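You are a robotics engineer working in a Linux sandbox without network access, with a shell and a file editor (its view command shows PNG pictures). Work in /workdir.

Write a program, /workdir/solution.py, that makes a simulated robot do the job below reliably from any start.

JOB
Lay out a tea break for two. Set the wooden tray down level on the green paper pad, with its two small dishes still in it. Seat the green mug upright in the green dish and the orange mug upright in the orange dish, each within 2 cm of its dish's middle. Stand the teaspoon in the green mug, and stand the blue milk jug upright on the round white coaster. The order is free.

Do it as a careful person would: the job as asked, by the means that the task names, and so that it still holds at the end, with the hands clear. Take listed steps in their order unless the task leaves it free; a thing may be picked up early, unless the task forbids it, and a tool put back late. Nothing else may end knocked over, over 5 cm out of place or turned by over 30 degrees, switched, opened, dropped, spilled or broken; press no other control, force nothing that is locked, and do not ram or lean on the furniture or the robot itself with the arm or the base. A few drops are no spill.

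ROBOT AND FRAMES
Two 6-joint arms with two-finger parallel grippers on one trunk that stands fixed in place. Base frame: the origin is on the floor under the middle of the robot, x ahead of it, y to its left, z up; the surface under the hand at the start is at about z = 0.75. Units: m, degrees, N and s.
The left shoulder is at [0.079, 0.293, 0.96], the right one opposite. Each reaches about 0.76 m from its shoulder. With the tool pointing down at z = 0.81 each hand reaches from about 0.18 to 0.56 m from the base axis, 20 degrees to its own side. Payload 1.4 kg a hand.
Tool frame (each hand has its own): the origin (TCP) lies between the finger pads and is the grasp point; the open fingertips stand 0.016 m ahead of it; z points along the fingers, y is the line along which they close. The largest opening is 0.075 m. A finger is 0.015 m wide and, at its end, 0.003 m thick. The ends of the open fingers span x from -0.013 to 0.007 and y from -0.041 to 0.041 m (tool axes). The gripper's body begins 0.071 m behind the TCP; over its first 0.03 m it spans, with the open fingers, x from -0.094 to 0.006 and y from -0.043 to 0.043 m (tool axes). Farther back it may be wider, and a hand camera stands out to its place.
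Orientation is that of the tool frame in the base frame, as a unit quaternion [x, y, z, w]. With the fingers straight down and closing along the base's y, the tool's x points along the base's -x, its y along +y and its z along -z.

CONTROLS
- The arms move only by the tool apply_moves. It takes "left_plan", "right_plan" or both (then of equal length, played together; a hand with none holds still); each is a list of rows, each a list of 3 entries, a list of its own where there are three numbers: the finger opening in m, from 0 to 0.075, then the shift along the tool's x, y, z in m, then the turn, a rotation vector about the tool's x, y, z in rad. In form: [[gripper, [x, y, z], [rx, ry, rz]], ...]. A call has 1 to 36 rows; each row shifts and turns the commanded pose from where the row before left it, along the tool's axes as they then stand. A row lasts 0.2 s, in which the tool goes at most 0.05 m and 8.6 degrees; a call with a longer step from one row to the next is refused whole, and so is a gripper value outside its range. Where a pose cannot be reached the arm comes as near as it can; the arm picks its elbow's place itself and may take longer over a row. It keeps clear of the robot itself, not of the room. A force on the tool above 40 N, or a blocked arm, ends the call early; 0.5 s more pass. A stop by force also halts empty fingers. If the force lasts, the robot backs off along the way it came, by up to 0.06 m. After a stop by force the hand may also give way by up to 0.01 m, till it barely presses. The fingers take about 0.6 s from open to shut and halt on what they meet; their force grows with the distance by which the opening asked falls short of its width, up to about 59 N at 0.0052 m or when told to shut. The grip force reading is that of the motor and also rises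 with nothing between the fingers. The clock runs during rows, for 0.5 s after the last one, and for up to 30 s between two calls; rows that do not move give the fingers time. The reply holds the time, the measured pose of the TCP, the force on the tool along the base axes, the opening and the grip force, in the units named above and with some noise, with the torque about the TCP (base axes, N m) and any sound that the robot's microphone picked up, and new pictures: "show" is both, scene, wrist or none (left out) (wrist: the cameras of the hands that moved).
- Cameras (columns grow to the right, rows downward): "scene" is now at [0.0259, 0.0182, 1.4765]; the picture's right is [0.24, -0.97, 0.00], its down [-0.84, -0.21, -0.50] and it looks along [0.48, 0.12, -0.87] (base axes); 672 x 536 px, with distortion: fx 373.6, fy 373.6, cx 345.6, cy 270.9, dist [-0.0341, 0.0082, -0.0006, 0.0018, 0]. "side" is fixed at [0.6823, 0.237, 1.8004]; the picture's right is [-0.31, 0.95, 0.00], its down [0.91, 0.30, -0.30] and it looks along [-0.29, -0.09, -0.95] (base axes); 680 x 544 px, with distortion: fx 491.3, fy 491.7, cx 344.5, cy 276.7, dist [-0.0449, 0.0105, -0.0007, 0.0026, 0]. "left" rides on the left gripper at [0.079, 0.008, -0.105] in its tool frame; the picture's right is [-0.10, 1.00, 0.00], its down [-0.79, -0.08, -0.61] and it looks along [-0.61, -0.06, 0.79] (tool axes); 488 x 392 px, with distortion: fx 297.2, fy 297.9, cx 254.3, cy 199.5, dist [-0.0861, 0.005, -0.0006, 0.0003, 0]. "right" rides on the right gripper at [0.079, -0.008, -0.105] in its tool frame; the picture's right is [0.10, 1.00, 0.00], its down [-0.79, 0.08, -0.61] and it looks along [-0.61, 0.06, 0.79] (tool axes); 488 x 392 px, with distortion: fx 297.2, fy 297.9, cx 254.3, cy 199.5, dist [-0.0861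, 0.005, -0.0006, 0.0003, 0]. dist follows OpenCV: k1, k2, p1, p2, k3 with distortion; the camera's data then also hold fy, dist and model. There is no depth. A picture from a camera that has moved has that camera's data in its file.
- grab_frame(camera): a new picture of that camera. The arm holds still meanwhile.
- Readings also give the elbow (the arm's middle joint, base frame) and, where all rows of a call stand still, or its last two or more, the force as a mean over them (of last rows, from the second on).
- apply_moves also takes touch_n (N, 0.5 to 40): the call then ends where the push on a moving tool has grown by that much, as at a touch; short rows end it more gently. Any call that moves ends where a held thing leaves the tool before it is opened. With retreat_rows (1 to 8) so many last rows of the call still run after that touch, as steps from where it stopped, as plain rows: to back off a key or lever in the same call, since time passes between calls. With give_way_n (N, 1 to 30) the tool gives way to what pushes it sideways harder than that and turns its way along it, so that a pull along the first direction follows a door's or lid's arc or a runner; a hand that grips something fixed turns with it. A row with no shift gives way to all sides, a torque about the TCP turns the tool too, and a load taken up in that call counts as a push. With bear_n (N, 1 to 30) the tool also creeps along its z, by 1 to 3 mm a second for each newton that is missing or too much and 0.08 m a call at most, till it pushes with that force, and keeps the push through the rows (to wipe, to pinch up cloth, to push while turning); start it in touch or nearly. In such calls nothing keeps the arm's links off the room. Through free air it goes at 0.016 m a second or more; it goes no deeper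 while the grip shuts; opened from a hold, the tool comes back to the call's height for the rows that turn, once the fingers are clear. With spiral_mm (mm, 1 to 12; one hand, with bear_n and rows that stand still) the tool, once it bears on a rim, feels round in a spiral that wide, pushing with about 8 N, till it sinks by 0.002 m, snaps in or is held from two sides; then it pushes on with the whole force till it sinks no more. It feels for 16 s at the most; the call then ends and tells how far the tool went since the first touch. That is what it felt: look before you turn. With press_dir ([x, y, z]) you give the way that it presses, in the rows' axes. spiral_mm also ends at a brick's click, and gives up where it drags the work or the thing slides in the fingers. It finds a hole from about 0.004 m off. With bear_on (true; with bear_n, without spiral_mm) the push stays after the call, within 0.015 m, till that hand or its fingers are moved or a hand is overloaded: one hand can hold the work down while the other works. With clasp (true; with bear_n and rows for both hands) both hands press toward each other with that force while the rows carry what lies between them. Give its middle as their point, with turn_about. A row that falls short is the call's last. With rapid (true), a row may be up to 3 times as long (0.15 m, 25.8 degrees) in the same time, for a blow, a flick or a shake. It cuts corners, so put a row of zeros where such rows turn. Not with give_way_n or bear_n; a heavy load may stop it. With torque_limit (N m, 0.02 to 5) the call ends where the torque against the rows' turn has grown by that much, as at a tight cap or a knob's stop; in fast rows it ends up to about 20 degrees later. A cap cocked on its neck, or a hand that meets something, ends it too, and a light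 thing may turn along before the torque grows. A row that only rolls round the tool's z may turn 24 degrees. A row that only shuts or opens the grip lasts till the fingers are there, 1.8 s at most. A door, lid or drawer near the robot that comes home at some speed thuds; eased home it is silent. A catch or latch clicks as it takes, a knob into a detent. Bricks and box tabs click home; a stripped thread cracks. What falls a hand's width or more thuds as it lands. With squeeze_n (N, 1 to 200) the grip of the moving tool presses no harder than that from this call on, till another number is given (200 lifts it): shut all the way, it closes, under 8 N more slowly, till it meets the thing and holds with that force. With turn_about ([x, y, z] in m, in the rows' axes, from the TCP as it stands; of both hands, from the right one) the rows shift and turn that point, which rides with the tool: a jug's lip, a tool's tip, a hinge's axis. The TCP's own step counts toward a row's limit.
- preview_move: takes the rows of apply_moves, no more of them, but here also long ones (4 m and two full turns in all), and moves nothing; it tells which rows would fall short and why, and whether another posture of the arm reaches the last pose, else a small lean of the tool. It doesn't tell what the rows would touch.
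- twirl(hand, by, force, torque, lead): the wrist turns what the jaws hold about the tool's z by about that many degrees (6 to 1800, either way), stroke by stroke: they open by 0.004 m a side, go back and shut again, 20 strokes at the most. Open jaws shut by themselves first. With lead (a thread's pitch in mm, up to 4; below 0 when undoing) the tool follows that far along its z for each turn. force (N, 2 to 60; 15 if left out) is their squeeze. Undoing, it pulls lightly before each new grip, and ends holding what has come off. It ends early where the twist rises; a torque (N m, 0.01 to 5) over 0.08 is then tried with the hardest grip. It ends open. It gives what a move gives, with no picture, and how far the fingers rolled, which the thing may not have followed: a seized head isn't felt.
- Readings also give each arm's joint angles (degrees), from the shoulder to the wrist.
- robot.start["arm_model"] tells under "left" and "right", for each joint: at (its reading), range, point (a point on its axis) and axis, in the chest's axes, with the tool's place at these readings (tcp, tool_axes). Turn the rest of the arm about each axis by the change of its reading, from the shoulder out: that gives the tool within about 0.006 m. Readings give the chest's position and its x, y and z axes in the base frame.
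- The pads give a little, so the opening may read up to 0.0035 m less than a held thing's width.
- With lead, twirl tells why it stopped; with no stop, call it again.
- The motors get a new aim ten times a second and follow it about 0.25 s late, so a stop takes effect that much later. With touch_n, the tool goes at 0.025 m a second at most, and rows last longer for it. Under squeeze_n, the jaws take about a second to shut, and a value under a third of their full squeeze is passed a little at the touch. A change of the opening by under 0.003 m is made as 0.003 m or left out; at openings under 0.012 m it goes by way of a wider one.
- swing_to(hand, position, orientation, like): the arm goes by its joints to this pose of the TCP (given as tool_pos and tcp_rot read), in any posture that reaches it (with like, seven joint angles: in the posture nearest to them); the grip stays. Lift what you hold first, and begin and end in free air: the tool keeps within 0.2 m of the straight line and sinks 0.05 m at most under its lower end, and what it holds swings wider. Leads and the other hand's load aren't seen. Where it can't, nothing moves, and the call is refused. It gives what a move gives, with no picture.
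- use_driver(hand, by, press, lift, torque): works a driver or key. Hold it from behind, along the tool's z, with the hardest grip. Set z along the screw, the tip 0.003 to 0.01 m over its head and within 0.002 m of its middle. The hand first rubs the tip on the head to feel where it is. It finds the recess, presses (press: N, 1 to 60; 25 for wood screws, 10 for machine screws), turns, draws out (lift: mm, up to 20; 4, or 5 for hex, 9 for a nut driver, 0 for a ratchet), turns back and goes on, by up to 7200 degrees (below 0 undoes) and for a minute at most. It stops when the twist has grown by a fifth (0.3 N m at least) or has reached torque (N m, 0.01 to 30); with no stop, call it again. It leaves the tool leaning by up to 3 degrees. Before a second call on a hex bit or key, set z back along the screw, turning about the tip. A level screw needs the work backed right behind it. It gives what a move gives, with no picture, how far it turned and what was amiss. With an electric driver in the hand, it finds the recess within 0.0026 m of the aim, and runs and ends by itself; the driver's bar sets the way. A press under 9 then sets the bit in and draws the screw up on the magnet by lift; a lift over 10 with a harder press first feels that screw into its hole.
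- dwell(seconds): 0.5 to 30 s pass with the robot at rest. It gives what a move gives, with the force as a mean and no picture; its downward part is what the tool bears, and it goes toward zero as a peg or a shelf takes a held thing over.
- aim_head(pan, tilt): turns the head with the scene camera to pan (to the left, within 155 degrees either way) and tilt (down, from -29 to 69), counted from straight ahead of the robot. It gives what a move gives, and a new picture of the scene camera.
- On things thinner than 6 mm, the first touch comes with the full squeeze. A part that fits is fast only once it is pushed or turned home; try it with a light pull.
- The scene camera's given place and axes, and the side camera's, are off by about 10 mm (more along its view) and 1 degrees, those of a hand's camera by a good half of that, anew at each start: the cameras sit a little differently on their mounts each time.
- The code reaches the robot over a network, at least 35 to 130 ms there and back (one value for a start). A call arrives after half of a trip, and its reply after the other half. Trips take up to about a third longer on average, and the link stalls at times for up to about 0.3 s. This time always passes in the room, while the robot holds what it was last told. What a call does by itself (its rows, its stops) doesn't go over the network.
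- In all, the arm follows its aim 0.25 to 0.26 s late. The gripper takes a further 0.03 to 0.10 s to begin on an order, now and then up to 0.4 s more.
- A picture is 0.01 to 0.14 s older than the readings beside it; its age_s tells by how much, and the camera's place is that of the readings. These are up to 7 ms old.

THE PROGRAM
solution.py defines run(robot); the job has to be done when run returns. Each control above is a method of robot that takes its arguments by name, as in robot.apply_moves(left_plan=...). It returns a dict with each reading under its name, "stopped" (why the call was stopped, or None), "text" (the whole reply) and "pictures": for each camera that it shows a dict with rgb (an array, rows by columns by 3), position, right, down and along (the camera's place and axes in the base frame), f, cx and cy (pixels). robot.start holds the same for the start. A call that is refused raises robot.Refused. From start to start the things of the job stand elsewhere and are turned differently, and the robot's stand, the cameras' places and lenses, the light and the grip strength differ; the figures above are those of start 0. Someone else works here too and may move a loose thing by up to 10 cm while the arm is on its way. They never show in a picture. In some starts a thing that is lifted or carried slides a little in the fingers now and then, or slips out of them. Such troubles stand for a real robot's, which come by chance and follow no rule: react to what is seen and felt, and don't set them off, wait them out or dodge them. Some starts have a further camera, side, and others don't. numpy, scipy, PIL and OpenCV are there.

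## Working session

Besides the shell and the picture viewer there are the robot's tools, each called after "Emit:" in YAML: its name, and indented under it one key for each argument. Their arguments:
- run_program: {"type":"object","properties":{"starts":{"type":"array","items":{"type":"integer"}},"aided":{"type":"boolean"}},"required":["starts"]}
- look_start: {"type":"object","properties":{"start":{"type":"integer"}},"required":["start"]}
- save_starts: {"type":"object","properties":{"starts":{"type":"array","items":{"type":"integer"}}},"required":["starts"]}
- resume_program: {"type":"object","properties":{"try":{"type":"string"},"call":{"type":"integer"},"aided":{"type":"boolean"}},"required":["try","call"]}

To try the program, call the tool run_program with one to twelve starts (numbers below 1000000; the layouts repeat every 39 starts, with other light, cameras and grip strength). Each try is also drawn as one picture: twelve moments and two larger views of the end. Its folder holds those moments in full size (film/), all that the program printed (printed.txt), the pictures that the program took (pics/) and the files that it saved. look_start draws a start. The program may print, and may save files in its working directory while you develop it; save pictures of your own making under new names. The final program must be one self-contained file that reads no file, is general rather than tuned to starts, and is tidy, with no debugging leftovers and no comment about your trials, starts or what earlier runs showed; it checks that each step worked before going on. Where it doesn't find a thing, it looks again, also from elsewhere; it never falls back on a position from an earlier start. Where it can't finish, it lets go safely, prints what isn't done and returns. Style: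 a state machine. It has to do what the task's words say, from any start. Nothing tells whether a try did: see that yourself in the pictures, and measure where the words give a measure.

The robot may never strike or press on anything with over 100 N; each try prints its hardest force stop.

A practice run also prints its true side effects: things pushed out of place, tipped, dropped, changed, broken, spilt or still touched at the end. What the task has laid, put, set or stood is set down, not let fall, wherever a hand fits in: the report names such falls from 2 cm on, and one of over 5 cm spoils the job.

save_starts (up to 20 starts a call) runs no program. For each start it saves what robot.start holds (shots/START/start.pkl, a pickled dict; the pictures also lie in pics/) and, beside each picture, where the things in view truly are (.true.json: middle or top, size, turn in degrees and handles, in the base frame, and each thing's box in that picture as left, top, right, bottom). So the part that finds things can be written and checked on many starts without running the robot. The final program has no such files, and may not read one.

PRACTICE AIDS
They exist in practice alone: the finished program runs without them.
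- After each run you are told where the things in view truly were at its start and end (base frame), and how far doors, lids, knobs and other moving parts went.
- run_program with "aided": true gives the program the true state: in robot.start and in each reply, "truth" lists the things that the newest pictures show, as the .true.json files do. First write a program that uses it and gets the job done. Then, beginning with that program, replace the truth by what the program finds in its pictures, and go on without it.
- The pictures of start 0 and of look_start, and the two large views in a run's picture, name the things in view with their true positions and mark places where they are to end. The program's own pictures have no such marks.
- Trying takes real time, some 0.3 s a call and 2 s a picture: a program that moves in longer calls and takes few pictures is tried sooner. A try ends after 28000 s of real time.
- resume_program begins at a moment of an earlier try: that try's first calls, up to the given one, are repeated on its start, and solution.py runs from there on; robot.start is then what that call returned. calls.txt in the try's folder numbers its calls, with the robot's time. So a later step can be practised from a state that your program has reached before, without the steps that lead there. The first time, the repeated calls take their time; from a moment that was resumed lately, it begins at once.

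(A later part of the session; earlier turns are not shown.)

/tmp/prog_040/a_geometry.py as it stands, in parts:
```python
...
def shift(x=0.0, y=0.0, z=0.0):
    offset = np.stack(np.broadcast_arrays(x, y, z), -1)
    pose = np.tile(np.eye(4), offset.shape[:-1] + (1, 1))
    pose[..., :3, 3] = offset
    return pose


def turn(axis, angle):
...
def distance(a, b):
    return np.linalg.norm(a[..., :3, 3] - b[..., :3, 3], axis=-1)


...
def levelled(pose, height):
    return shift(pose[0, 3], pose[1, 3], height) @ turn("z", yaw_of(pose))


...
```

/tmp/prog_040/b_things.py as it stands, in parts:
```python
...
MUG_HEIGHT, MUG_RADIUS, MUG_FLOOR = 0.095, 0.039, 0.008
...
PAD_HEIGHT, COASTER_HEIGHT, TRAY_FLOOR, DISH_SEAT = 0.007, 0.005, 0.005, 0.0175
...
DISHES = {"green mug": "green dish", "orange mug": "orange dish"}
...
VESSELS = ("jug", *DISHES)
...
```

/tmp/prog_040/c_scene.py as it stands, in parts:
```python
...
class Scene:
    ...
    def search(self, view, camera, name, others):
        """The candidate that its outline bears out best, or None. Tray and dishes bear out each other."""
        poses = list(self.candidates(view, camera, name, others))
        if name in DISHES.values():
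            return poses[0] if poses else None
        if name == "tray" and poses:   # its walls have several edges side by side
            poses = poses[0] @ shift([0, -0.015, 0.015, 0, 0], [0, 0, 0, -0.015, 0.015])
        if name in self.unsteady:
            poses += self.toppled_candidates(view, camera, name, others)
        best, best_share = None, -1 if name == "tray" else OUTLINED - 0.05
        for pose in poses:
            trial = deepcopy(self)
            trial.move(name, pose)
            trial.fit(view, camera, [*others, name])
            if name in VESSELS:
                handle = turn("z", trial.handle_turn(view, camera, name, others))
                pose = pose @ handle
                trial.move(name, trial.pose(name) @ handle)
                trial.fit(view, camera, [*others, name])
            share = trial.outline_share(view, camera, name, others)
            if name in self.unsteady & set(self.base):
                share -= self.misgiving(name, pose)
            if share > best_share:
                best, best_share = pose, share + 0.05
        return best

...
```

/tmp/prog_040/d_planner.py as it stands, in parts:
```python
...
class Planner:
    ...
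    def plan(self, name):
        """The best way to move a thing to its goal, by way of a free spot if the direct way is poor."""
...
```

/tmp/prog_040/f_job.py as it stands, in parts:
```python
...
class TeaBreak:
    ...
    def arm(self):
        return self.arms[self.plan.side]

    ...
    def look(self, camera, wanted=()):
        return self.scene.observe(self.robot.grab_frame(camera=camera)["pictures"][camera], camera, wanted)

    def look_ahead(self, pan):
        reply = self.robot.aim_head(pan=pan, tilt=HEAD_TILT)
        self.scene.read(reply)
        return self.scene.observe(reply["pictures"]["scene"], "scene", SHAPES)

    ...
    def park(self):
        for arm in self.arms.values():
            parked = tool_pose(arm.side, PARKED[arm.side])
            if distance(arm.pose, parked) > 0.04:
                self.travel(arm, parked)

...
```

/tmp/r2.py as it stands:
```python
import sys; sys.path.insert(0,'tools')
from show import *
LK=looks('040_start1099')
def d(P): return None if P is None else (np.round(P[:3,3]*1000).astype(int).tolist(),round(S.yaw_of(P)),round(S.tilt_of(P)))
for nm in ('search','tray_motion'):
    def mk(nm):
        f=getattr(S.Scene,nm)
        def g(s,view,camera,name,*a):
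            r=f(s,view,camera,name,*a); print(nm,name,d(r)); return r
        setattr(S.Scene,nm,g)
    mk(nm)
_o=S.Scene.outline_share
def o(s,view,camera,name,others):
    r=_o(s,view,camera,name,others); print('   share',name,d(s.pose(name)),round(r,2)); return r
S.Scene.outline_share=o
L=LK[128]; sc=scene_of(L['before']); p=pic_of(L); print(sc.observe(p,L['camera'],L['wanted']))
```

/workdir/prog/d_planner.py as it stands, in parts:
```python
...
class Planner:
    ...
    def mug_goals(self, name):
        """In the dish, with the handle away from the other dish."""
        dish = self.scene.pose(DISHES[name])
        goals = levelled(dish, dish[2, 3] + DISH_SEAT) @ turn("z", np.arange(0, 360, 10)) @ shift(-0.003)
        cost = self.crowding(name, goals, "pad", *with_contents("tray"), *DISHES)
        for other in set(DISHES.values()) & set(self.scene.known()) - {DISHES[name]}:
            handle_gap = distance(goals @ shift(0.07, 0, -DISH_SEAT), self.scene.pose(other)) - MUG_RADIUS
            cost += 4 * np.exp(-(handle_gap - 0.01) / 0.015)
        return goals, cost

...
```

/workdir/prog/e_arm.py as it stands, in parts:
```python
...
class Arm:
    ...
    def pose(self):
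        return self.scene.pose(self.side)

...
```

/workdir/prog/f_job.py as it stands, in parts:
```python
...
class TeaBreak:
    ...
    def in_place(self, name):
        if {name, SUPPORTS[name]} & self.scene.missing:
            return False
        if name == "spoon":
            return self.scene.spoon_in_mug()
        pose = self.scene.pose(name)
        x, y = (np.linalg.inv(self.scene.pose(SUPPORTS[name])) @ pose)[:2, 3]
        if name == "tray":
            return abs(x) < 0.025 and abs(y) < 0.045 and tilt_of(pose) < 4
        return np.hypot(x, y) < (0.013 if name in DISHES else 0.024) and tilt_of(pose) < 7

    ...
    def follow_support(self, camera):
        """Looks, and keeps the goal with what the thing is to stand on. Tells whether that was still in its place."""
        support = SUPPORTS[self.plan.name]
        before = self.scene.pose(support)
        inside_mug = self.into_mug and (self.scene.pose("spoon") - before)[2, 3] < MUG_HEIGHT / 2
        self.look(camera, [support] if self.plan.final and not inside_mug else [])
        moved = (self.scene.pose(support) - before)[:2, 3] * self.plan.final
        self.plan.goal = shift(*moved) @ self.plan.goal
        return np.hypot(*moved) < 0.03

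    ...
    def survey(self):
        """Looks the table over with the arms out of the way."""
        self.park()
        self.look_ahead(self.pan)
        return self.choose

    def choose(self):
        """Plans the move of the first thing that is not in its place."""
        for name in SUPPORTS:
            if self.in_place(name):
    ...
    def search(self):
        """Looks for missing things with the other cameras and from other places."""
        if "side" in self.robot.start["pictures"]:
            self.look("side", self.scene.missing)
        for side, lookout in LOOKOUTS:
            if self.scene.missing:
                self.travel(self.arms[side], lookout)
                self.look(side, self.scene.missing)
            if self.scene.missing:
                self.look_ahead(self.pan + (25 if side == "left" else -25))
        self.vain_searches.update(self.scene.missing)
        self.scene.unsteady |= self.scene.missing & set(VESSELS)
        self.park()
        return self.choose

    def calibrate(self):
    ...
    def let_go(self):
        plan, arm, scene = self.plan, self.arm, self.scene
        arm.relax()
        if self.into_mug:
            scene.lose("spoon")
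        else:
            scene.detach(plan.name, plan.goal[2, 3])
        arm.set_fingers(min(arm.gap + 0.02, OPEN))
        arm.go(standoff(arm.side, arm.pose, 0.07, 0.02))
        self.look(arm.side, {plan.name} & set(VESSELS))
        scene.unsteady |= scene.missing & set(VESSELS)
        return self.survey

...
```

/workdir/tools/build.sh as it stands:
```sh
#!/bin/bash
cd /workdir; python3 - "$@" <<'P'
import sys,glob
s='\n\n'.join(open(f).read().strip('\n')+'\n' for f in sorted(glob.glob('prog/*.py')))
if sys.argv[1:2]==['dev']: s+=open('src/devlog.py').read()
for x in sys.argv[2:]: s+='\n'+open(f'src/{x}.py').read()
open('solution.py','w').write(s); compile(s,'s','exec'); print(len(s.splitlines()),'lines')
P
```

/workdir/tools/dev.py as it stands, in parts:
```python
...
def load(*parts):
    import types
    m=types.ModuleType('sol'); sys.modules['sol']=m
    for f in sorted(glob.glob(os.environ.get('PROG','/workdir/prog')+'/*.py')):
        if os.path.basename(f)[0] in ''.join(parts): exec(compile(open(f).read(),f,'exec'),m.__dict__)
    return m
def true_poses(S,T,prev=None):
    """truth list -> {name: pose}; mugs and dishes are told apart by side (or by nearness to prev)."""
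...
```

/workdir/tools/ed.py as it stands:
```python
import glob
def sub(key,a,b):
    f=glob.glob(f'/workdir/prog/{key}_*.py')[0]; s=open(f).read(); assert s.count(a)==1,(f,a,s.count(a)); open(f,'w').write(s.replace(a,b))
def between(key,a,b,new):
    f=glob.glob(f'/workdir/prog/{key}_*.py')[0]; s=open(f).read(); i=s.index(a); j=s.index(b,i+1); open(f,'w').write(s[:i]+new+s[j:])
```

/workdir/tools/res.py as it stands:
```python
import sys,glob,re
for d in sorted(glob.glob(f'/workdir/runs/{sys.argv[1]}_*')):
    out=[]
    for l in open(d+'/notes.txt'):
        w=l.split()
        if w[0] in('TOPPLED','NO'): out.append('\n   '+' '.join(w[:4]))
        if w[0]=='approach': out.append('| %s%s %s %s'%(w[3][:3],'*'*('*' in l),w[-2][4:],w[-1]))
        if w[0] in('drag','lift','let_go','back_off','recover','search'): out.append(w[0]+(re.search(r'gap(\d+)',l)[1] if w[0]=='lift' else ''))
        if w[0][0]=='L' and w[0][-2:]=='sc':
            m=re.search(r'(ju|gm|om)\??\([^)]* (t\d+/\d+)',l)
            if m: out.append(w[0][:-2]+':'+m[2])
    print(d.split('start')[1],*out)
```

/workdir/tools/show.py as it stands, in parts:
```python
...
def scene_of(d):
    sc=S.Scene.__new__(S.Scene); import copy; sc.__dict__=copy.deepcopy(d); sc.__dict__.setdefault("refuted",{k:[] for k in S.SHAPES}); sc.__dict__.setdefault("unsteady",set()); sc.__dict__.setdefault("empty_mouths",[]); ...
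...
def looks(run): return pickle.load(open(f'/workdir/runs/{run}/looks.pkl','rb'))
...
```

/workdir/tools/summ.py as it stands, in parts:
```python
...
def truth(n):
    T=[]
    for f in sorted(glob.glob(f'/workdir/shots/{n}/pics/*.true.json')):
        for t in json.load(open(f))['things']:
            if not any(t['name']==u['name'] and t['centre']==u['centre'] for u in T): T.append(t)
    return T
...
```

```bash
cd /workdir && sed -n 60,198p prog/b_things.py | grep -n "DISH\|dish" ; cat > /tmp/r3.py <<'E'
import sys; sys.path.insert(0,'tools')
from dev import *
S=load('abd')
ds=[]
for n in range(39):
    W=true_poses(S,truth(n))
    ds.append(S.distance(W['green dish'],W['orange dish']))
print(np.round(np.array(ds)*1000))
E
OMP_NUM_THREADS=1 python3 /tmp/r3.py; ls runs/040_start1089; grep -n "let_go\|set_down" runs/040_start1089/notes.txt | head; grep -n "gm(\|om(" runs/040_start1089/notes.txt | cut -c1-150
```

```text
59:def dish_shape(paint):
85:          "green dish": dish_shape("mint"), "orange dish": dish_shape("peach"), "tray": tray_shape(),
87:DISHES = {"green mug": "green dish", "orange mug": "orange dish"}
88:SUPPORTS = {"tray": "pad", **DISHES, "jug": "coaster", "spoon": "green mug"}   # in the order of the work
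89:VESSELS = ("jug", *DISHES)
94:    return (name, *DISHES.values()) if name == "tray" else (name,)
[93. 93. 93. 93. 93. 93. 93. 93. 93. 93. 93. 93. 93. 93. 93. 93. 93. 93. 93. 93. 93. 93. 93. 93. 93. 93. 93. 93. 93. 93. 93. 93. 93. 93. 93. 93. 93. 93. 93.]
calls.txt
film
film.png
log.pkl
looks.pkl
notes.txt
pics
printed.txt
solution.py
18:set_down c20 t44 tray r [ 416 -274  815] gap5.7
20:let_go c23 t49 tray r [ 418 -274  784] gap5.7 off[2 0 1]
37:set_down c46 t92 green mug r [450 -93 900] gap7.6
41:let_go c53 t102 green mug r [452 -90 865] gap7.6 off[ 2  0 -2]
58:set_down c75 t140 orange mug r [ 458 -248  897] gap6.8
60:let_go c78 t145 orange mug r [ 459 -246  861] gap6.8 off[1 1 1]
78:set_down c102 t186 jug l [646 202 864] gap60.4
80:let_go c105 t190 jug l [647 202 838] gap60.4 off[0 1 0]
94:set_down c125 t229 spoon* r [ 438 -475  806] gap6.1
96:let_go c128 t234 spoon* r [ 441 -477  767] gap6.1 off[ 1 -3  0]
```

```bash
cd /workdir && cat > /tmp/r4.py <<'E'
import sys,glob; sys.path.insert(0,'tools')
from show import *
for d in sorted(glob.glob('runs/039_*')+glob.glob('runs/040_*')):
    LK=looks(d.split('/')[1]); sc=scene_of(LK[-1]['after']); out=[]
    for m,dish in S.DISHES.items():
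        other=[x for x in S.DISHES.values() if x!=dish][0]
        P=sc.pose(m); r=-(np.linalg.inv(P)@sc.pose(dish))[:2,3]*1000
        o=(np.linalg.inv(P)@sc.pose(other))[:2,3]
        out.append('%s ax(%3d %3d) bbox %2d other@%4d'%(m[0],*r,np.hypot(r[0]+18.7,r[1]),np.degrees(np.arctan2(o[1],o[0]))))
    print(d[-4:],' | '.join(out),flush=True); del LK
E
OMP_NUM_THREADS=1 python3 /tmp/r4.py
```

```text
1077 g ax(  3  -4) bbox 22 other@ 115 | o ax( -5   1) bbox 13 other@ 130
1078 g ax( -1  -2) bbox 17 other@ 105 | o ax( -2   0) bbox 16 other@ 171
1079 g ax( -7  -4) bbox 12 other@ 105 | o ax( -6   0) bbox 11 other@-123
1080 g ax( -2   0) bbox 16 other@ 106 | o ax(  1  -3) bbox 20 other@-124
1081 g ax( -6   3) bbox 12 other@-136 | o ax( -5  -2) bbox 13 other@ 154
1082 g ax( -8  -1) bbox 10 other@ 101 | o ax( -5   1) bbox 13 other@ 142
1083 g ax(  0  -3) bbox 18 other@ 114 | o ax(  2  -3) bbox 21 other@-107
1084 g ax( -2   5) bbox 16 other@-130 | o ax( -5   0) bbox 13 other@ 133
1085 g ax( -8   5) bbox 11 other@-104 | o ax( -5  -1) bbox 13 other@-132
1086 g ax( -4  -1) bbox 14 other@ 109 | o ax( -2   1) bbox 15 other@ 146
1087 g ax( -2  -4) bbox 16 other@ 176 | o ax( -4   0) bbox 13 other@-124
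1088 g ax( -5  -1) bbox 12 other@-138 | o ax( -4   1) bbox 14 other@ 118
1089 g ax(  4  -5) bbox 23 other@ 124 | o ax( -2   0) bbox 15 other@ 164
1090 g ax( -6  -4) bbox 12 other@-117 | o ax(  0   2) bbox 19 other@ 130
1091 g ax( -8  -3) bbox 10 other@ 100 | o ax( -4  -7) bbox 15 other@ 133
1092 g ax(  1   2) bbox 20 other@-129 | o ax( -7   0) bbox 11 other@ -91
1093 g ax( -3   1) bbox 15 other@ 123 | o ax( -3  -3) bbox 15 other@ 131
1094 g ax( -3   2) bbox 15 other@ 101 | o ax( -3  -2) bbox 15 other@ 137
1095 g ax(  1  -2) bbox 20 other@ 105 | o ax( -7  -1) bbox 11 other@ 125
1096 g ax( -3   1) bbox 14 other@ 114 | o ax( -1  -1) bbox 16 other@ 123
1097 g ax( -2  -1) bbox 16 other@-153 | o ax( -6  -3) bbox 12 other@ -97
1098 g ax( -1  -1) bbox 17 other@ 118 | o ax( -3  -4) bbox 15 other@ 123
1099 g ax( -1  -7) bbox 18 other@ 110 | o ax( -5   2) bbox 12 other@ 158
1100 g ax( -6   3) bbox 12 other@-144 | o ax(  0  -2) bbox 18 other@ 153
```

```bash
cd /workdir && cat > /tmp/e1.py <<'E'
import sys; sys.path.insert(0,'tools')
from ed import *
sub('d','''        """In the dish, with the handle away from the other dish."""
        dish = self.scene.pose(DISHES[name])
        goals = levelled(dish, dish[2, 3] + DISH_SEAT) @ turn("z", np.arange(0, 360, 10)) @ shift(-0.003)
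''','''        """In the dish, so that both the body and the mug as a whole are well centred, and clear of the other dish."""
        dish = self.scene.pose(DISHES[name])
        goals = levelled(dish, dish[2, 3] + DISH_SEAT) @ turn("z", np.arange(0, 360, 10)) @ shift(-0.007)
''')
sub('d','''            handle_gap = distance(goals @ shift(0.07, 0, -DISH_SEAT), self.scene.pose(other)) - MUG_RADIUS
''','''            goals = shift(*0.03 * (dish - self.scene.pose(other))[:2, 3]) @ goals
            handle_gap = distance(goals @ shift(0.07, 0, -DISH_SEAT), self.scene.pose(other)) - MUG_RADIUS
''')
sub('f','(0.013 if name in DISHES else 0.024)','(0.015 if name in DISHES else 0.024)')
sub('f','''(self.scene.pose("spoon") - before)[2, 3] < MUG_HEIGHT / 2''','''(self.scene.pose("spoon") - before)[2, 3] < MUG_HEIGHT''')
sub('f','''        self.look(arm.side, {plan.name} & set(VESSELS))
        scene.unsteady |= scene.missing & set(VESSELS)
''','''        vessel = {plan.name} & set(VESSELS)
        self.look(arm.side, vessel)
        scene.unsteady |= scene.missing & vessel
''')
sub('f','''        self.vain_searches.update(self.scene.missing)
        self.scene.unsteady |= self.scene.missing & set(VESSELS)
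        self.park()
        return self.choose
''','''        self.park()
        if self.scene.missing:
            self.look_ahead(self.pan)
        self.vain_searches.update(self.scene.missing)
        self.scene.unsteady |= self.scene.missing & set(VESSELS)
        return self.choose
''')
sub('c','''            if share > best_share:
                best, best_share = motion, share
''','''            if share > best_share and distance(trial.pose("tray") @ shift(0.1), self.pose("tray") @ shift(0.1)) > 0.01:
                best, best_share = motion, share
''')
E
python3 /tmp/e1.py; grep -n "tray_motion" -A16 prog/c_scene.py | head -20
```

```text
586:    def tray_motion(self, view, camera, name, pose, others):
587-        """If a thing in the tray has been found at a new pose, and the tray has gone along with it: their motion."""
588-        if "tray" not in self.base or name not in self.base or name not in (*DISHES.values(), *self.mugs_in_tray()):
589-            return None
590-        if distance(pose, self.pose(name)) < 0.02:
591-            return None
592-        best, best_share = None, max(self.outline_share(view, camera, "tray", others), OUTLINED) + 0.1
593-        for angle in (0, -20, 20):
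594-            motion = shift(*pose[:2, 3]) @ turn("z", angle) @ shift(*-self.pose(name)[:2, 3])
595-            trial = deepcopy(self)
596-            names = {name, *others, *trial.shove_tray(motion)}
597-            trial.fit(view, camera, names)
598-            share = trial.outline_share(view, camera, "tray", names)
599-            if share > best_share and distance(trial.pose("tray") @ shift(0.1), self.pose("tray") @ shift(0.1)) > 0.01:
600-                best, best_share = motion, share
601-        return best
602-
--
714:            motion = self.tray_motion(view, camera, name, pose, names)
715-            if motion is None:
```

```bash
cd /workdir && cat > /tmp/e2.py <<'E'
import sys; sys.path.insert(0,'tools')
from ed import *
sub('c','''distance(trial.pose("tray") @ shift(0.1), self.pose("tray") @ shift(0.1)) > 0.01''','''distance(trial.pose("tray"), self.pose("tray")) > 0.01''')
E
python3 /tmp/e2.py; awk 'length>120' prog/*.py; OMP_NUM_THREADS=1 python3 /tmp/r2.py | tail -4; OMP_NUM_THREADS=1 python3 tools/testplan.py 0 5 11 23; tools/build.sh dev
```

```text
tray_motion green mug None
search spoon None
   share green mug ([499, 42, 779], 179, 37) 0.39
{'coaster', 'green dish', 'tray', 'orange dish', 'orange mug', 'jug', 'pad'}
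0 tra l 3.1 45/0>45 @[-82 -12] | gre l 0.2 10/0>10 | ora r 0.5 10/0>10 | jug l 0.2 55/0>55 | spo r 3.3 10/0>86 1s
5 ora* r 0.8 0/0>0 @[  5 -37] | tra r 4.5 40/0>40 @[-40 -97] | gre l 0.3 0/0>0 | ora r 0.4 10/0>10 | jug l 0.9 70/0>70 | spo* r 1.9 40/0>40 | spo r 0.6 0/0>85 3s
11 tra l 2.4 0/0>0 @[-82   0] | gre l 0.1 0/0>0 | ora l 0.2 0/0>0 | jug l 0.3 50/0>50 | spo* r 2.9 40/0>40 | spo r 0.5 0/0>85 2s
23 tra r 1.7 35/0>35 @[-82   0] | gre l 0.3 0/0>0 | ora r 0.2 0/0>0 | jug l 0.3 60/0>60 | spo* r 1.8 40/0>35 | spo r 0.7 0/0>85 2s
2152 lines
```

Emit:
run_program:
  starts: [1101,1102,1103,1104,1105,1106,1107,1108,1109,1110,1111,1112]

```text
start 1101: the program ran to its end; ended at 294 s after 144 calls; force stops 0; side effects: none; picture: runs/041_start1101/film.png
truly, at the start (base frame, m): finished work tray middle [0.508, -0.412, 0.765], turned -135.0 degrees; paper pad middle [0.354, -0.244, 0.753], turned -135.0 degrees; mug middle [0.506, -0.008, 0.797], turned -135.0 degrees; clay trinket dish middle [0.528, -0.37, 0.764], turned -135.0 degrees; mug middle [0.233, -0.378, 0.797], turned -135.0 degrees; clay trinket dish middle [0.487, -0.453, 0.764], turned -135.0 degrees; teaspoon middle [0.254, -0.549, 0.757], turned 54.0 degrees; milk jug middle [0.641, -0.155, 0.8], turned -1.0 degrees; coaster blank middle [0.793, -0.353, 0.752], turned -160.0 degrees
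truly, at the end (base frame, m): finished work tray middle [0.348, -0.244, 0.772], turned -135.0 degrees; paper pad middle [0.354, -0.244, 0.753], turned -135.0 degrees; mug middle [0.36, -0.194, 0.827], turned 131.0 degrees; clay trinket dish middle [0.369, -0.203, 0.771], turned -135.0 degrees; mug middle [0.316, -0.286, 0.827], turned 170.0 degrees; clay trinket dish middle [0.327, -0.286, 0.771], turned -135.0 degrees; teaspoon middle [0.387, -0.222, 0.85], turned 158.0 degrees; milk jug middle [0.802, -0.352, 0.805], turned 7.0 degrees; coaster blank middle [0.793, -0.353, 0.752], turned -160.0 degrees
tries {'tray': 1, 'green mug': 1, 'orange mug': 1, 'jug': 1, 'spoon': 2} stops 0 t 293.5

start 1102: the program ran to its end; ended at 624 s after 311 calls; force stops 0; side effects: none; picture: runs/041_start1102/film.png
truly, at the start (base frame, m): finished work tray middle [0.72, -0.05, 0.765], turned -90.0 degrees; paper pad middle [0.399, -0.057, 0.753], turned 22.0 degrees; mug middle [0.495, 0.339, 0.797], turned -90.0 degrees; clay trinket dish middle [0.705, -0.006, 0.764], turned -90.0 degrees; mug middle [0.438, -0.331, 0.797], turned -90.0 degrees; clay trinket dish middle [0.735, -0.094, 0.764], turned -90.0 degrees; teaspoon middle [0.642, -0.398, 0.757], turned -48.0 degrees; milk jug middle [0.668, 0.386, 0.8], turned 57.0 degrees; coaster blank middle [0.626, 0.201, 0.752], turned 70.0 degrees
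truly, at the end (base frame, m): finished work tray middle [0.408, -0.06, 0.772], turned -66.0 degrees; paper pad middle [0.399, -0.057, 0.753], turned 22.0 degrees; mug middle [0.362, -0.025, 0.827], turned -162.0 degrees; clay trinket dish middle [0.377, -0.025, 0.771], turned -66.0 degrees; mug middle [0.455, -0.098, 0.827], turned -18.0 degrees; clay trinket dish middle [0.44, -0.094, 0.771], turned -67.0 degrees; teaspoon middle [0.388, 0.001, 0.851], turned -106.0 degrees; milk jug middle [0.64, 0.194, 0.805], turned -26.0 degrees; coaster blank middle [0.626, 0.201, 0.752], turned 70.0 degrees
tries {'tray': 1, 'green mug': 1, 'orange mug': 2, 'jug': 2, 'spoon': 9} stops 3 t 623.6

start 1103: the program ran to its end; ended at 337 s after 171 calls; force stops 0; side effects: none; picture: runs/041_start1103/film.png
truly, at the start (base frame, m): finished work tray middle [0.55, 0.292, 0.765], turned -90.0 degrees; paper pad middle [0.323, 0.302, 0.753], turned -90.0 degrees; mug middle [0.2, 0.562, 0.797], turned -90.0 degrees; clay trinket dish middle [0.535, 0.336, 0.764], turned -90.0 degrees; mug middle [0.262, 0.125, 0.797], turned -90.0 degrees; clay trinket dish middle [0.565, 0.248, 0.764], turned -90.0 degrees; teaspoon middle [0.619, 0.014, 0.757], turned -154.0 degrees; milk jug middle [0.462, 0.552, 0.8], turned 124.0 degrees; coaster blank middle [0.663, 0.456, 0.752], turned 5.0 degrees
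truly, at the end (base frame, m): finished work tray middle [0.324, 0.302, 0.772], turned -90.0 degrees; paper pad middle [0.321, 0.302, 0.753], turned -90.0 degrees; mug middle [0.316, 0.358, 0.827], turned 71.0 degrees; clay trinket dish middle [0.309, 0.346, 0.771], turned -90.0 degrees; mug middle [0.343, 0.247, 0.827], turned -77.0 degrees; clay trinket dish middle [0.34, 0.258, 0.771], turned -90.0 degrees; teaspoon middle [0.325, 0.322, 0.852], turned 152.0 degrees; milk jug middle [0.65, 0.46, 0.805], turned 175.0 degrees; coaster blank middle [0.663, 0.456, 0.752], turned 5.0 degrees
tries {'tray': 1, 'green mug': 1, 'orange mug': 1, 'jug': 1, 'spoon': 2} stops 0 t 336.9

start 1104: the program ran to its end; ended at 1274 s after 604 calls; force stops 0; side effects: none; picture: runs/041_start1104/film.png
truly, at the start (base frame, m): finished work tray middle [0.6, -0.162, 0.765], turned -90.0 degrees; paper pad middle [0.355, -0.164, 0.753], turned 88.0 degrees; mug middle [0.373, 0.062, 0.797], turned -90.0 degrees; clay trinket dish middle [0.585, -0.118, 0.764], turned -90.0 degrees; mug middle [0.396, -0.552, 0.797], turned -90.0 degrees; clay trinket dish middle [0.615, -0.206, 0.764], turned -90.0 degrees; teaspoon middle [0.602, -0.447, 0.757], turned -111.0 degrees; milk jug middle [0.555, 0.07, 0.8], turned -166.0 degrees; coaster blank middle [0.673, 0.205, 0.752], turned 124.0 degrees
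truly, at the end (base frame, m): finished work tray middle [0.607, -0.163, 0.765], turned -91.0 degrees; paper pad middle [0.355, -0.164, 0.753], turned 88.0 degrees; mug middle [0.597, -0.101, 0.82], turned 76.0 degrees; clay trinket dish middle [0.592, -0.116, 0.764], turned -86.0 degrees; mug middle [0.633, -0.21, 0.82], turned -9.0 degrees; clay trinket dish middle [0.62, -0.206, 0.764], turned -90.0 degrees; teaspoon middle [0.587, -0.129, 0.84], turned 61.0 degrees; milk jug middle [0.657, 0.207, 0.805], turned 179.0 degrees; coaster blank middle [0.673, 0.205, 0.752], turned 124.0 degrees
Not done: the tray is not in its place at the pad (it did not come to rest there).
tries {'tray': 20, 'green mug': 1, 'orange mug': 2, 'jug': 1, 'spoon': 6} stops 3 t 1273.7

start 1105: the program ran to its end; ended at 346 s after 172 calls; force stops 0; side effects: none; picture: runs/041_start1105/film.png
truly, at the start (base frame, m): finished work tray middle [0.65, 0.06, 0.765], turned -90.0 degrees; paper pad middle [0.433, 0.023, 0.753], turned -1.0 degrees; mug middle [0.394, 0.429, 0.797], turned -90.0 degrees; clay trinket dish middle [0.635, 0.104, 0.764], turned -90.0 degrees; mug middle [0.36, -0.261, 0.797], turned -90.0 degrees; clay trinket dish middle [0.665, 0.016, 0.764], turned -90.0 degrees; teaspoon middle [0.671, -0.221, 0.757], turned 142.0 degrees; milk jug middle [0.551, 0.296, 0.8], turned 0.0 degrees; coaster blank middle [0.649, 0.445, 0.752], turned -163.0 degrees
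truly, at the end (base frame, m): finished work tray middle [0.428, 0.017, 0.772], turned -91.0 degrees; paper pad middle [0.433, 0.023, 0.753], turned -1.0 degrees; mug middle [0.403, 0.064, 0.827], turned 166.0 degrees; clay trinket dish middle [0.412, 0.061, 0.771], turned -91.0 degrees; mug middle [0.453, -0.036, 0.827], turned -28.0 degrees; clay trinket dish middle [0.442, -0.026, 0.771], turned -91.0 degrees; teaspoon middle [0.441, 0.065, 0.85], turned -166.0 degrees; milk jug middle [0.668, 0.448, 0.805], turned 7.0 degrees; coaster blank middle [0.649, 0.445, 0.752], turned -163.0 degrees
tries {'tray': 1, 'green mug': 1, 'orange mug': 1, 'jug': 1, 'spoon': 2} stops 0 t 345.9

start 1106: the program ran to its end; ended at 271 s after 137 calls; force stops 0; side effects: none; picture: runs/041_start1106/film.png
truly, at the start (base frame, m): finished work tray middle [0.685, -0.1, 0.765], turned -90.0 degrees; paper pad middle [0.36, -0.066, 0.753], turned 103.0 degrees; mug middle [0.373, 0.153, 0.797], turned -90.0 degrees; clay trinket dish middle [0.67, -0.056, 0.764], turned -90.0 degrees; mug middle [0.498, -0.279, 0.797], turned -90.0 degrees; clay trinket dish middle [0.7, -0.144, 0.764], turned -90.0 degrees; teaspoon middle [0.643, -0.405, 0.757], turned -11.0 degrees; milk jug middle [0.593, 0.294, 0.8], turned 107.0 degrees; coaster blank middle [0.749, 0.267, 0.752], turned -6.0 degrees
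truly, at the end (base frame, m): finished work tray middle [0.371, -0.055, 0.772], turned -76.0 degrees; paper pad middle [0.36, -0.066, 0.753], turned 103.0 degrees; mug middle [0.339, -0.015, 0.827], turned -177.0 degrees; clay trinket dish middle [0.346, -0.015, 0.771], turned -76.0 degrees; mug middle [0.41, -0.096, 0.827], turned -6.0 degrees; clay trinket dish middle [0.395, -0.093, 0.771], turned -76.0 degrees; teaspoon middle [0.374, -0.026, 0.85], turned 145.0 degrees; milk jug middle [0.737, 0.269, 0.805], turned 165.0 degrees; coaster blank middle [0.749, 0.267, 0.752], turned -6.0 degrees
tries {'tray': 1, 'green mug': 1, 'orange mug': 1, 'jug': 1, 'spoon': 1} stops 0 t 271.1

start 1107: the program ran to its end; ended at 296 s after 149 calls; force stops 0; side effects: none; picture: runs/041_start1107/film.png
truly, at the start (base frame, m): finished work tray middle [0.65, -0.098, 0.765], turned -90.0 degrees; paper pad middle [0.417, -0.066, 0.753], turned 178.0 degrees; mug middle [0.436, 0.277, 0.797], turned -90.0 degrees; clay trinket dish middle [0.635, -0.054, 0.764], turned -90.0 degrees; mug middle [0.343, -0.496, 0.797], turned -90.0 degrees; clay trinket dish middle [0.665, -0.142, 0.764], turned -90.0 degrees; teaspoon middle [0.577, -0.409, 0.757], turned 76.0 degrees; milk jug middle [0.652, 0.324, 0.8], turned 44.0 degrees; coaster blank middle [0.612, 0.173, 0.752], turned -153.0 degrees
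truly, at the end (base frame, m): finished work tray middle [0.415, -0.069, 0.772], turned -91.0 degrees; paper pad middle [0.417, -0.066, 0.753], turned 178.0 degrees; mug middle [0.378, -0.023, 0.827], turned -178.0 degrees; clay trinket dish middle [0.401, -0.025, 0.771], turned -91.0 degrees; mug middle [0.438, -0.122, 0.827], turned -43.0 degrees; clay trinket dish middle [0.427, -0.113, 0.771], turned -88.0 degrees; teaspoon middle [0.419, -0.019, 0.851], turned -169.0 degrees; milk jug middle [0.627, 0.174, 0.805], turned -5.0 degrees; coaster blank middle [0.612, 0.173, 0.752], turned -153.0 degrees
tries {'tray': 1, 'green mug': 1, 'orange mug': 1, 'jug': 1, 'spoon': 1} stops 0 t 296.1

start 1108: the program ran to its end; ended at 672 s after 330 calls; force stops 1, the hardest at 40 N; side effects: none; picture: runs/041_start1108/film.png
truly, at the start (base frame, m): finished work tray middle [0.65, -0.01, 0.765], turned -90.0 degrees; paper pad middle [0.423, 0.0, 0.753], turned -90.0 degrees; mug middle [0.38, 0.198, 0.797], turned -90.0 degrees; clay trinket dish middle [0.635, 0.034, 0.764], turned -90.0 degrees; mug middle [0.483, -0.2, 0.797], turned -90.0 degrees; clay trinket dish middle [0.665, -0.054, 0.764], turned -90.0 degrees; teaspoon middle [0.662, -0.347, 0.757], turned 71.0 degrees; milk jug middle [0.583, 0.395, 0.8], turned 71.0 degrees; coaster blank middle [0.744, 0.303, 0.752], turned -121.0 degrees
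truly, at the end (base frame, m): finished work tray middle [0.428, 0.001, 0.772], turned -90.0 degrees; paper pad middle [0.421, 0.0, 0.753], turned -90.0 degrees; mug middle [0.418, 0.06, 0.827], turned 92.0 degrees; clay trinket dish middle [0.416, 0.045, 0.771], turned -87.0 degrees; mug middle [0.456, -0.05, 0.827], turned -23.0 degrees; clay trinket dish middle [0.443, -0.043, 0.771], turned -90.0 degrees; teaspoon middle [0.428, 0.024, 0.85], turned 112.0 degrees; milk jug middle [0.762, 0.309, 0.805], turned 19.0 degrees; coaster blank middle [0.744, 0.303, 0.752], turned -121.0 degrees
tries {'tray': 3, 'green mug': 2, 'orange mug': 1, 'jug': 1, 'spoon': 5} stops 3 t 671.9

start 1109: the program ran to its end; ended at 596 s after 309 calls; force stops 0; side effects: none; picture: runs/041_start1109/film.png
truly, at the start (base frame, m): finished work tray middle [0.7, -0.019, 0.765], turned -90.0 degrees; paper pad middle [0.471, 0.005, 0.753], turned -169.0 degrees; mug middle [0.443, 0.291, 0.797], turned -90.0 degrees; clay trinket dish middle [0.685, 0.025, 0.764], turned -90.0 degrees; mug middle [0.421, -0.307, 0.797], turned -90.0 degrees; clay trinket dish middle [0.715, -0.063, 0.764], turned -90.0 degrees; teaspoon middle [0.672, -0.262, 0.757], turned -149.0 degrees; milk jug middle [0.551, 0.284, 0.8], turned -97.0 degrees; coaster blank middle [0.716, 0.403, 0.752], turned -90.0 degrees
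truly, at the end (base frame, m): finished work tray middle [0.471, 0.007, 0.772], turned -78.0 degrees; paper pad middle [0.471, 0.005, 0.753], turned -169.0 degrees; mug middle [0.436, 0.054, 0.827], turned -178.0 degrees; clay trinket dish middle [0.448, 0.048, 0.771], turned -81.0 degrees; mug middle [0.497, -0.044, 0.827], turned -21.0 degrees; clay trinket dish middle [0.483, -0.039, 0.771], turned -88.0 degrees; teaspoon middle [0.475, 0.058, 0.851], turned -176.0 degrees; milk jug middle [0.698, 0.397, 0.805], turned -164.0 degrees; coaster blank middle [0.716, 0.403, 0.752], turned -90.0 degrees
tries {'tray': 6, 'green mug': 1, 'orange mug': 1, 'jug': 1, 'spoon': 3} stops 0 t 596.3

start 1110: the program ran to its end; ended at 277 s after 148 calls; force stops 0; side effects: none; picture: runs/041_start1110/film.png
truly, at the start (base frame, m): finished work tray middle [0.65, 0.007, 0.765], turned -90.0 degrees; paper pad middle [0.402, -0.049, 0.753], turned 93.0 degrees; mug middle [0.433, 0.267, 0.797], turned -90.0 degrees; clay trinket dish middle [0.635, 0.051, 0.764], turned -90.0 degrees; mug middle [0.447, -0.381, 0.797], turned -90.0 degrees; clay trinket dish middle [0.665, -0.037, 0.764], turned -90.0 degrees; teaspoon middle [0.617, -0.373, 0.757], turned 14.0 degrees; milk jug middle [0.559, 0.281, 0.8], turned 125.0 degrees; coaster blank middle [0.704, 0.192, 0.752], turned -65.0 degrees
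truly, at the end (base frame, m): finished work tray middle [0.412, -0.043, 0.772], turned -85.0 degrees; paper pad middle [0.402, -0.049, 0.753], turned 93.0 degrees; mug middle [0.376, 0.004, 0.827], turned 177.0 degrees; clay trinket dish middle [0.394, -0.001, 0.771], turned -85.0 degrees; mug middle [0.448, -0.092, 0.827], turned -26.0 degrees; clay trinket dish middle [0.431, -0.086, 0.771], turned -85.0 degrees; teaspoon middle [0.412, -0.007, 0.851], turned 151.0 degrees; milk jug middle [0.683, 0.204, 0.805], turned 161.0 degrees; coaster blank middle [0.704, 0.192, 0.752], turned -65.0 degrees
tries {'tray': 1, 'green mug': 1, 'orange mug': 1, 'jug': 1, 'spoon': 1} stops 0 t 276.9

start 1111: the program ran to its end; ended at 316 s after 165 calls; force stops 0; side effects: none; picture: runs/041_start1111/film.png
truly, at the start (base frame, m): finished work tray middle [0.65, 0.011, 0.765], turned -90.0 degrees; paper pad middle [0.389, -0.007, 0.753], turned -4.0 degrees; mug middle [0.446, 0.266, 0.797], turned -90.0 degrees; clay trinket dish middle [0.635, 0.055, 0.764], turned -90.0 degrees; mug middle [0.548, -0.304, 0.797], turned -90.0 degrees; clay trinket dish middle [0.665, -0.033, 0.764], turned -90.0 degrees; teaspoon middle [0.606, -0.133, 0.757], turned -174.0 degrees; milk jug middle [0.58, 0.257, 0.8], turned -168.0 degrees; coaster blank middle [0.714, 0.4, 0.752], turned -8.0 degrees
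truly, at the end (base frame, m): finished work tray middle [0.397, -0.009, 0.772], turned -92.0 degrees; paper pad middle [0.389, -0.007, 0.753], turned -4.0 degrees; mug middle [0.37, 0.043, 0.827], turned 173.0 degrees; clay trinket dish middle [0.384, 0.035, 0.771], turned -93.0 degrees; mug middle [0.424, -0.062, 0.827], turned -30.0 degrees; clay trinket dish middle [0.408, -0.054, 0.771], turned -93.0 degrees; teaspoon middle [0.404, 0.053, 0.85], turned -136.0 degrees; milk jug middle [0.701, 0.395, 0.805], turned -162.0 degrees; coaster blank middle [0.714, 0.4, 0.752], turned -8.0 degrees
tries {'tray': 1, 'green mug': 1, 'orange mug': 1, 'jug': 1, 'spoon': 2} stops 0 t 316.4

start 1112: the program ran to its end; ended at 268 s after 131 calls; force stops 0; side effects: none; picture: runs/041_start1112/film.png
truly, at the start (base frame, m): finished work tray middle [0.55, -0.103, 0.765], turned -90.0 degrees; paper pad middle [0.3, -0.144, 0.753], turned -10.0 degrees; mug middle [0.427, 0.084, 0.797], turned -90.0 degrees; clay trinket dish middle [0.535, -0.059, 0.764], turned -90.0 degrees; mug middle [0.241, -0.425, 0.797], turned -90.0 degrees; clay trinket dish middle [0.565, -0.147, 0.764], turned -90.0 degrees; teaspoon middle [0.413, -0.44, 0.757], turned -115.0 degrees; milk jug middle [0.346, 0.307, 0.8], turned 71.0 degrees; coaster blank middle [0.698, 0.182, 0.752], turned 36.0 degrees
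truly, at the end (base frame, m): finished work tray middle [0.309, -0.141, 0.772], turned -97.0 degrees; paper pad middle [0.3, -0.144, 0.753], turned -10.0 degrees; mug middle [0.286, -0.091, 0.827], turned -179.0 degrees; clay trinket dish middle [0.3, -0.096, 0.771], turned -97.0 degrees; mug middle [0.319, -0.197, 0.827], turned -131.0 degrees; clay trinket dish middle [0.319, -0.186, 0.771], turned -97.0 degrees; teaspoon middle [0.306, -0.07, 0.851], turned -98.0 degrees; milk jug middle [0.721, 0.182, 0.805], turned 0.0 degrees; coaster blank middle [0.698, 0.182, 0.752], turned 36.0 degrees
tries {'tray': 1, 'green mug': 1, 'orange mug': 1, 'jug': 1, 'spoon': 1} stops 0 t 267.7
```

```bash
cd /workdir && head -60 runs/041_start1104/notes.txt | cut -c1-170; python3 tools/res.py 041 | cut -c1-900 | grep "^110[2489]"
```

```text
begin c0 t0 
  L0sc MISSING ['orange mug', 'spoon']
survey c1 t0 
  L1sc MISSING []
calibrate c4 t12 tray r [ 250 -519 1019] gap74.9
  L2ri 
approach c6 t22 tray r [ 412 -208 1006] gap74.9 cost0.5 tilt5
  L3ri 
  L4ri 
grasp c10 t30 tray r [ 490 -161  820] gap30.4 off[  0   0 -42   0   0   0]
  L5ri 
  L6ri 
  L7ri 
back_off c17 t40 tray r [ 494 -158  778] gap0.0 off[ 0 -4  0  1  0  0]
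survey c20 t46 
  L8sc 
approach c22 t52 tray r [ 250 -518 1020] gap29.9 cost1.2 tilt20
  L9ri 
  L10ri 
grasp c26 t63 tray r [ 489 -174  816] gap29.9 off[ -3   0 -40   0   0   0]
  L11ri 
back_off c29 t68 tray r [ 488 -165  776] gap0.0 off[2 2 0 0 0 0]
survey c32 t74 
  L12sc 
approach c34 t81 tray r [ 250 -518 1020] gap29.9 cost1.6 tilt4
  L13ri 
  L14ri 
  L15ri 
  L16ri 
grasp c42 t96 tray r [ 489 -143  816] gap29.9 off[  1   0 -38   0   0   0]
  L17ri 
  L18ri 
back_off c47 t103 tray r [ 489 -145  778] gap0.0 off[-1  0  1  0  0  0]
survey c50 t109 
  L19sc 
approach c52 t116 tray r [ 250 -518 1020] gap29.9 cost1.9 tilt15
  L20ri 
  L21ri 
grasp c56 t126 tray r [ 487 -183  818] gap29.9 off[ -3   1 -41   0   0   0]
  L22ri 
back_off c59 t132 tray r [ 486 -176  774] gap0.0 off[2 3 3 0 0 0]
survey c62 t138 
  L23sc 
approach c64 t144 tray r [ 251 -519 1020] gap29.9 cost2.3 tilt9
  L24ri 
  L25ri 
grasp c68 t154 tray r [ 486 -149  816] gap29.9 off[ -2   3 -39   0   0  -1]
  L26ri 
  L27ri 
back_off c73 t162 tray r [ 489 -158  777] gap0.0 off[1 0 2 0 0 0]
survey c76 t168 
  L28sc 
approach c78 t175 tray r [ 250 -518 1019] gap29.9 cost2.5 tilt10
  L29ri 
  L30ri 
grasp c82 t183 tray r [ 488 -168  819] gap29.9 off[  1   0 -41   0   0   0]
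  L31ri 
back_off c85 t189 tray r [ 488 -162  778] gap0.0 off[0 0 0 0 0 0]
survey c88 t195 
  L32sc 
1102 | tra 4.8 tilt40 lift5 let_go | gre 0.3 tilt10 lift6 let_go | ora 0.2 tilt10 lift6 let_go | ora 0.2 tilt10 lift6 let_go | jug 0.2 tilt50 lift61 recover back_off | jug 0.7 tilt55 lift60 let_go | spo 0.8 tilt29 lift8 recover back_off | spo 1.4 tilt29 back_off | spo 2.3 tilt20 lift7 let_go | spo 2.2 tilt20 lift7 recover back_off | spo* 2.7 tilt40 back_off | spo 2.9 tilt40 lift7 let_go | spo 2.9 tilt39 lift2 let_go | spo 2.9 tilt39 lift1 let_go | spo 1.5 tilt19 lift7 let_go
1104 | tra 0.5 tilt5 back_off | tra 1.2 tilt20 back_off | tra 1.6 tilt4 back_off | tra 1.9 tilt15 back_off | tra 2.3 tilt9 back_off | tra 2.5 tilt10 back_off | tra 2.9 tilt30 back_off | tra 3.2 tilt10 back_off | tra 3.4 tilt9 back_off | gre* 0.5 tilt0 lift7 let_go | gre* 0.1 tilt0 lift7 let_go | gre* 0.1 tilt0 lift7 let_go | gre* 0.1 tilt0 back_off | gre* 0.1 tilt0 lift8 let_go | gre* 0.1 tilt0 lift7 let_go | gre* 0.1 tilt0 lift8 let_go | gre* 0.1 tilt0 lift8 let_go | gre* 0.1 tilt0 lift8 let_go | gre* 0.1 tilt0 lift8 let_go | gre* 0.1 tilt0 lift8 let_go | gre 3.0 tilt49 lift7 let_go | ora 1.1 tilt19 lift6 let_go | ora 1.1 tilt20 lift6 let_go | jug 0.2 tilt45 lift60 let_go | spo* 2.3 tilt10 lift2 let_go | spo 1.2 tilt29 lift7 let_go | spo 1.2 tilt29 lift7 let_go | spo 1.2 tilt30 lift7 recover back_off | spo 0.9 tilt10 lift7 recover back_off | spo 1.1 tilt0 lift8 recover back_off
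1108 | tra 4.0 tilt20 recover back_off | ora* 0.6 tilt0 lift8 let_go | tra 2.4 tilt40 lift5 let_go | gre 0.2 tilt0 lift7 let_go | ora 0.3 tilt9 lift6 let_go | jug 0.3 tilt54 lift60 let_go | spo* 2.5 tilt30 lift2 let_go | spo 0.7 tilt9 lift7 recover back_off | spo* 2.3 tilt20 lift4 let_go | gre 0.4 tilt0 lift7 let_go | spo 1.1 tilt0 lift7 recover back_off | spo 1.4 tilt30 lift7 let_go
1109 | tra 4.8 tilt45 lift5 let_go | tra 4.7 tilt45 lift5 let_go | tra 5.2 tilt45 lift5 let_go | tra 6.0 tilt44 lift5 let_go | tra 6.6 tilt49 lift5 let_go | tra 0.8 tilt7 lift5 let_go | gre 0.3 tilt10 lift7 let_go | ora 0.4 tilt9 lift7 let_go | jug 0.3 tilt49 lift61 let_go | spo* 2.1 tilt39 back_off | spo* 3.9 tilt39 lift5 let_go | spo 0.6 tilt0 lift7 let_go
```

```bash
cd /workdir && OMP_NUM_THREADS=1 python3 tools/show.py 041_start1104 1 2 3 4 5 6 7 8
```

```text
(no output)
```

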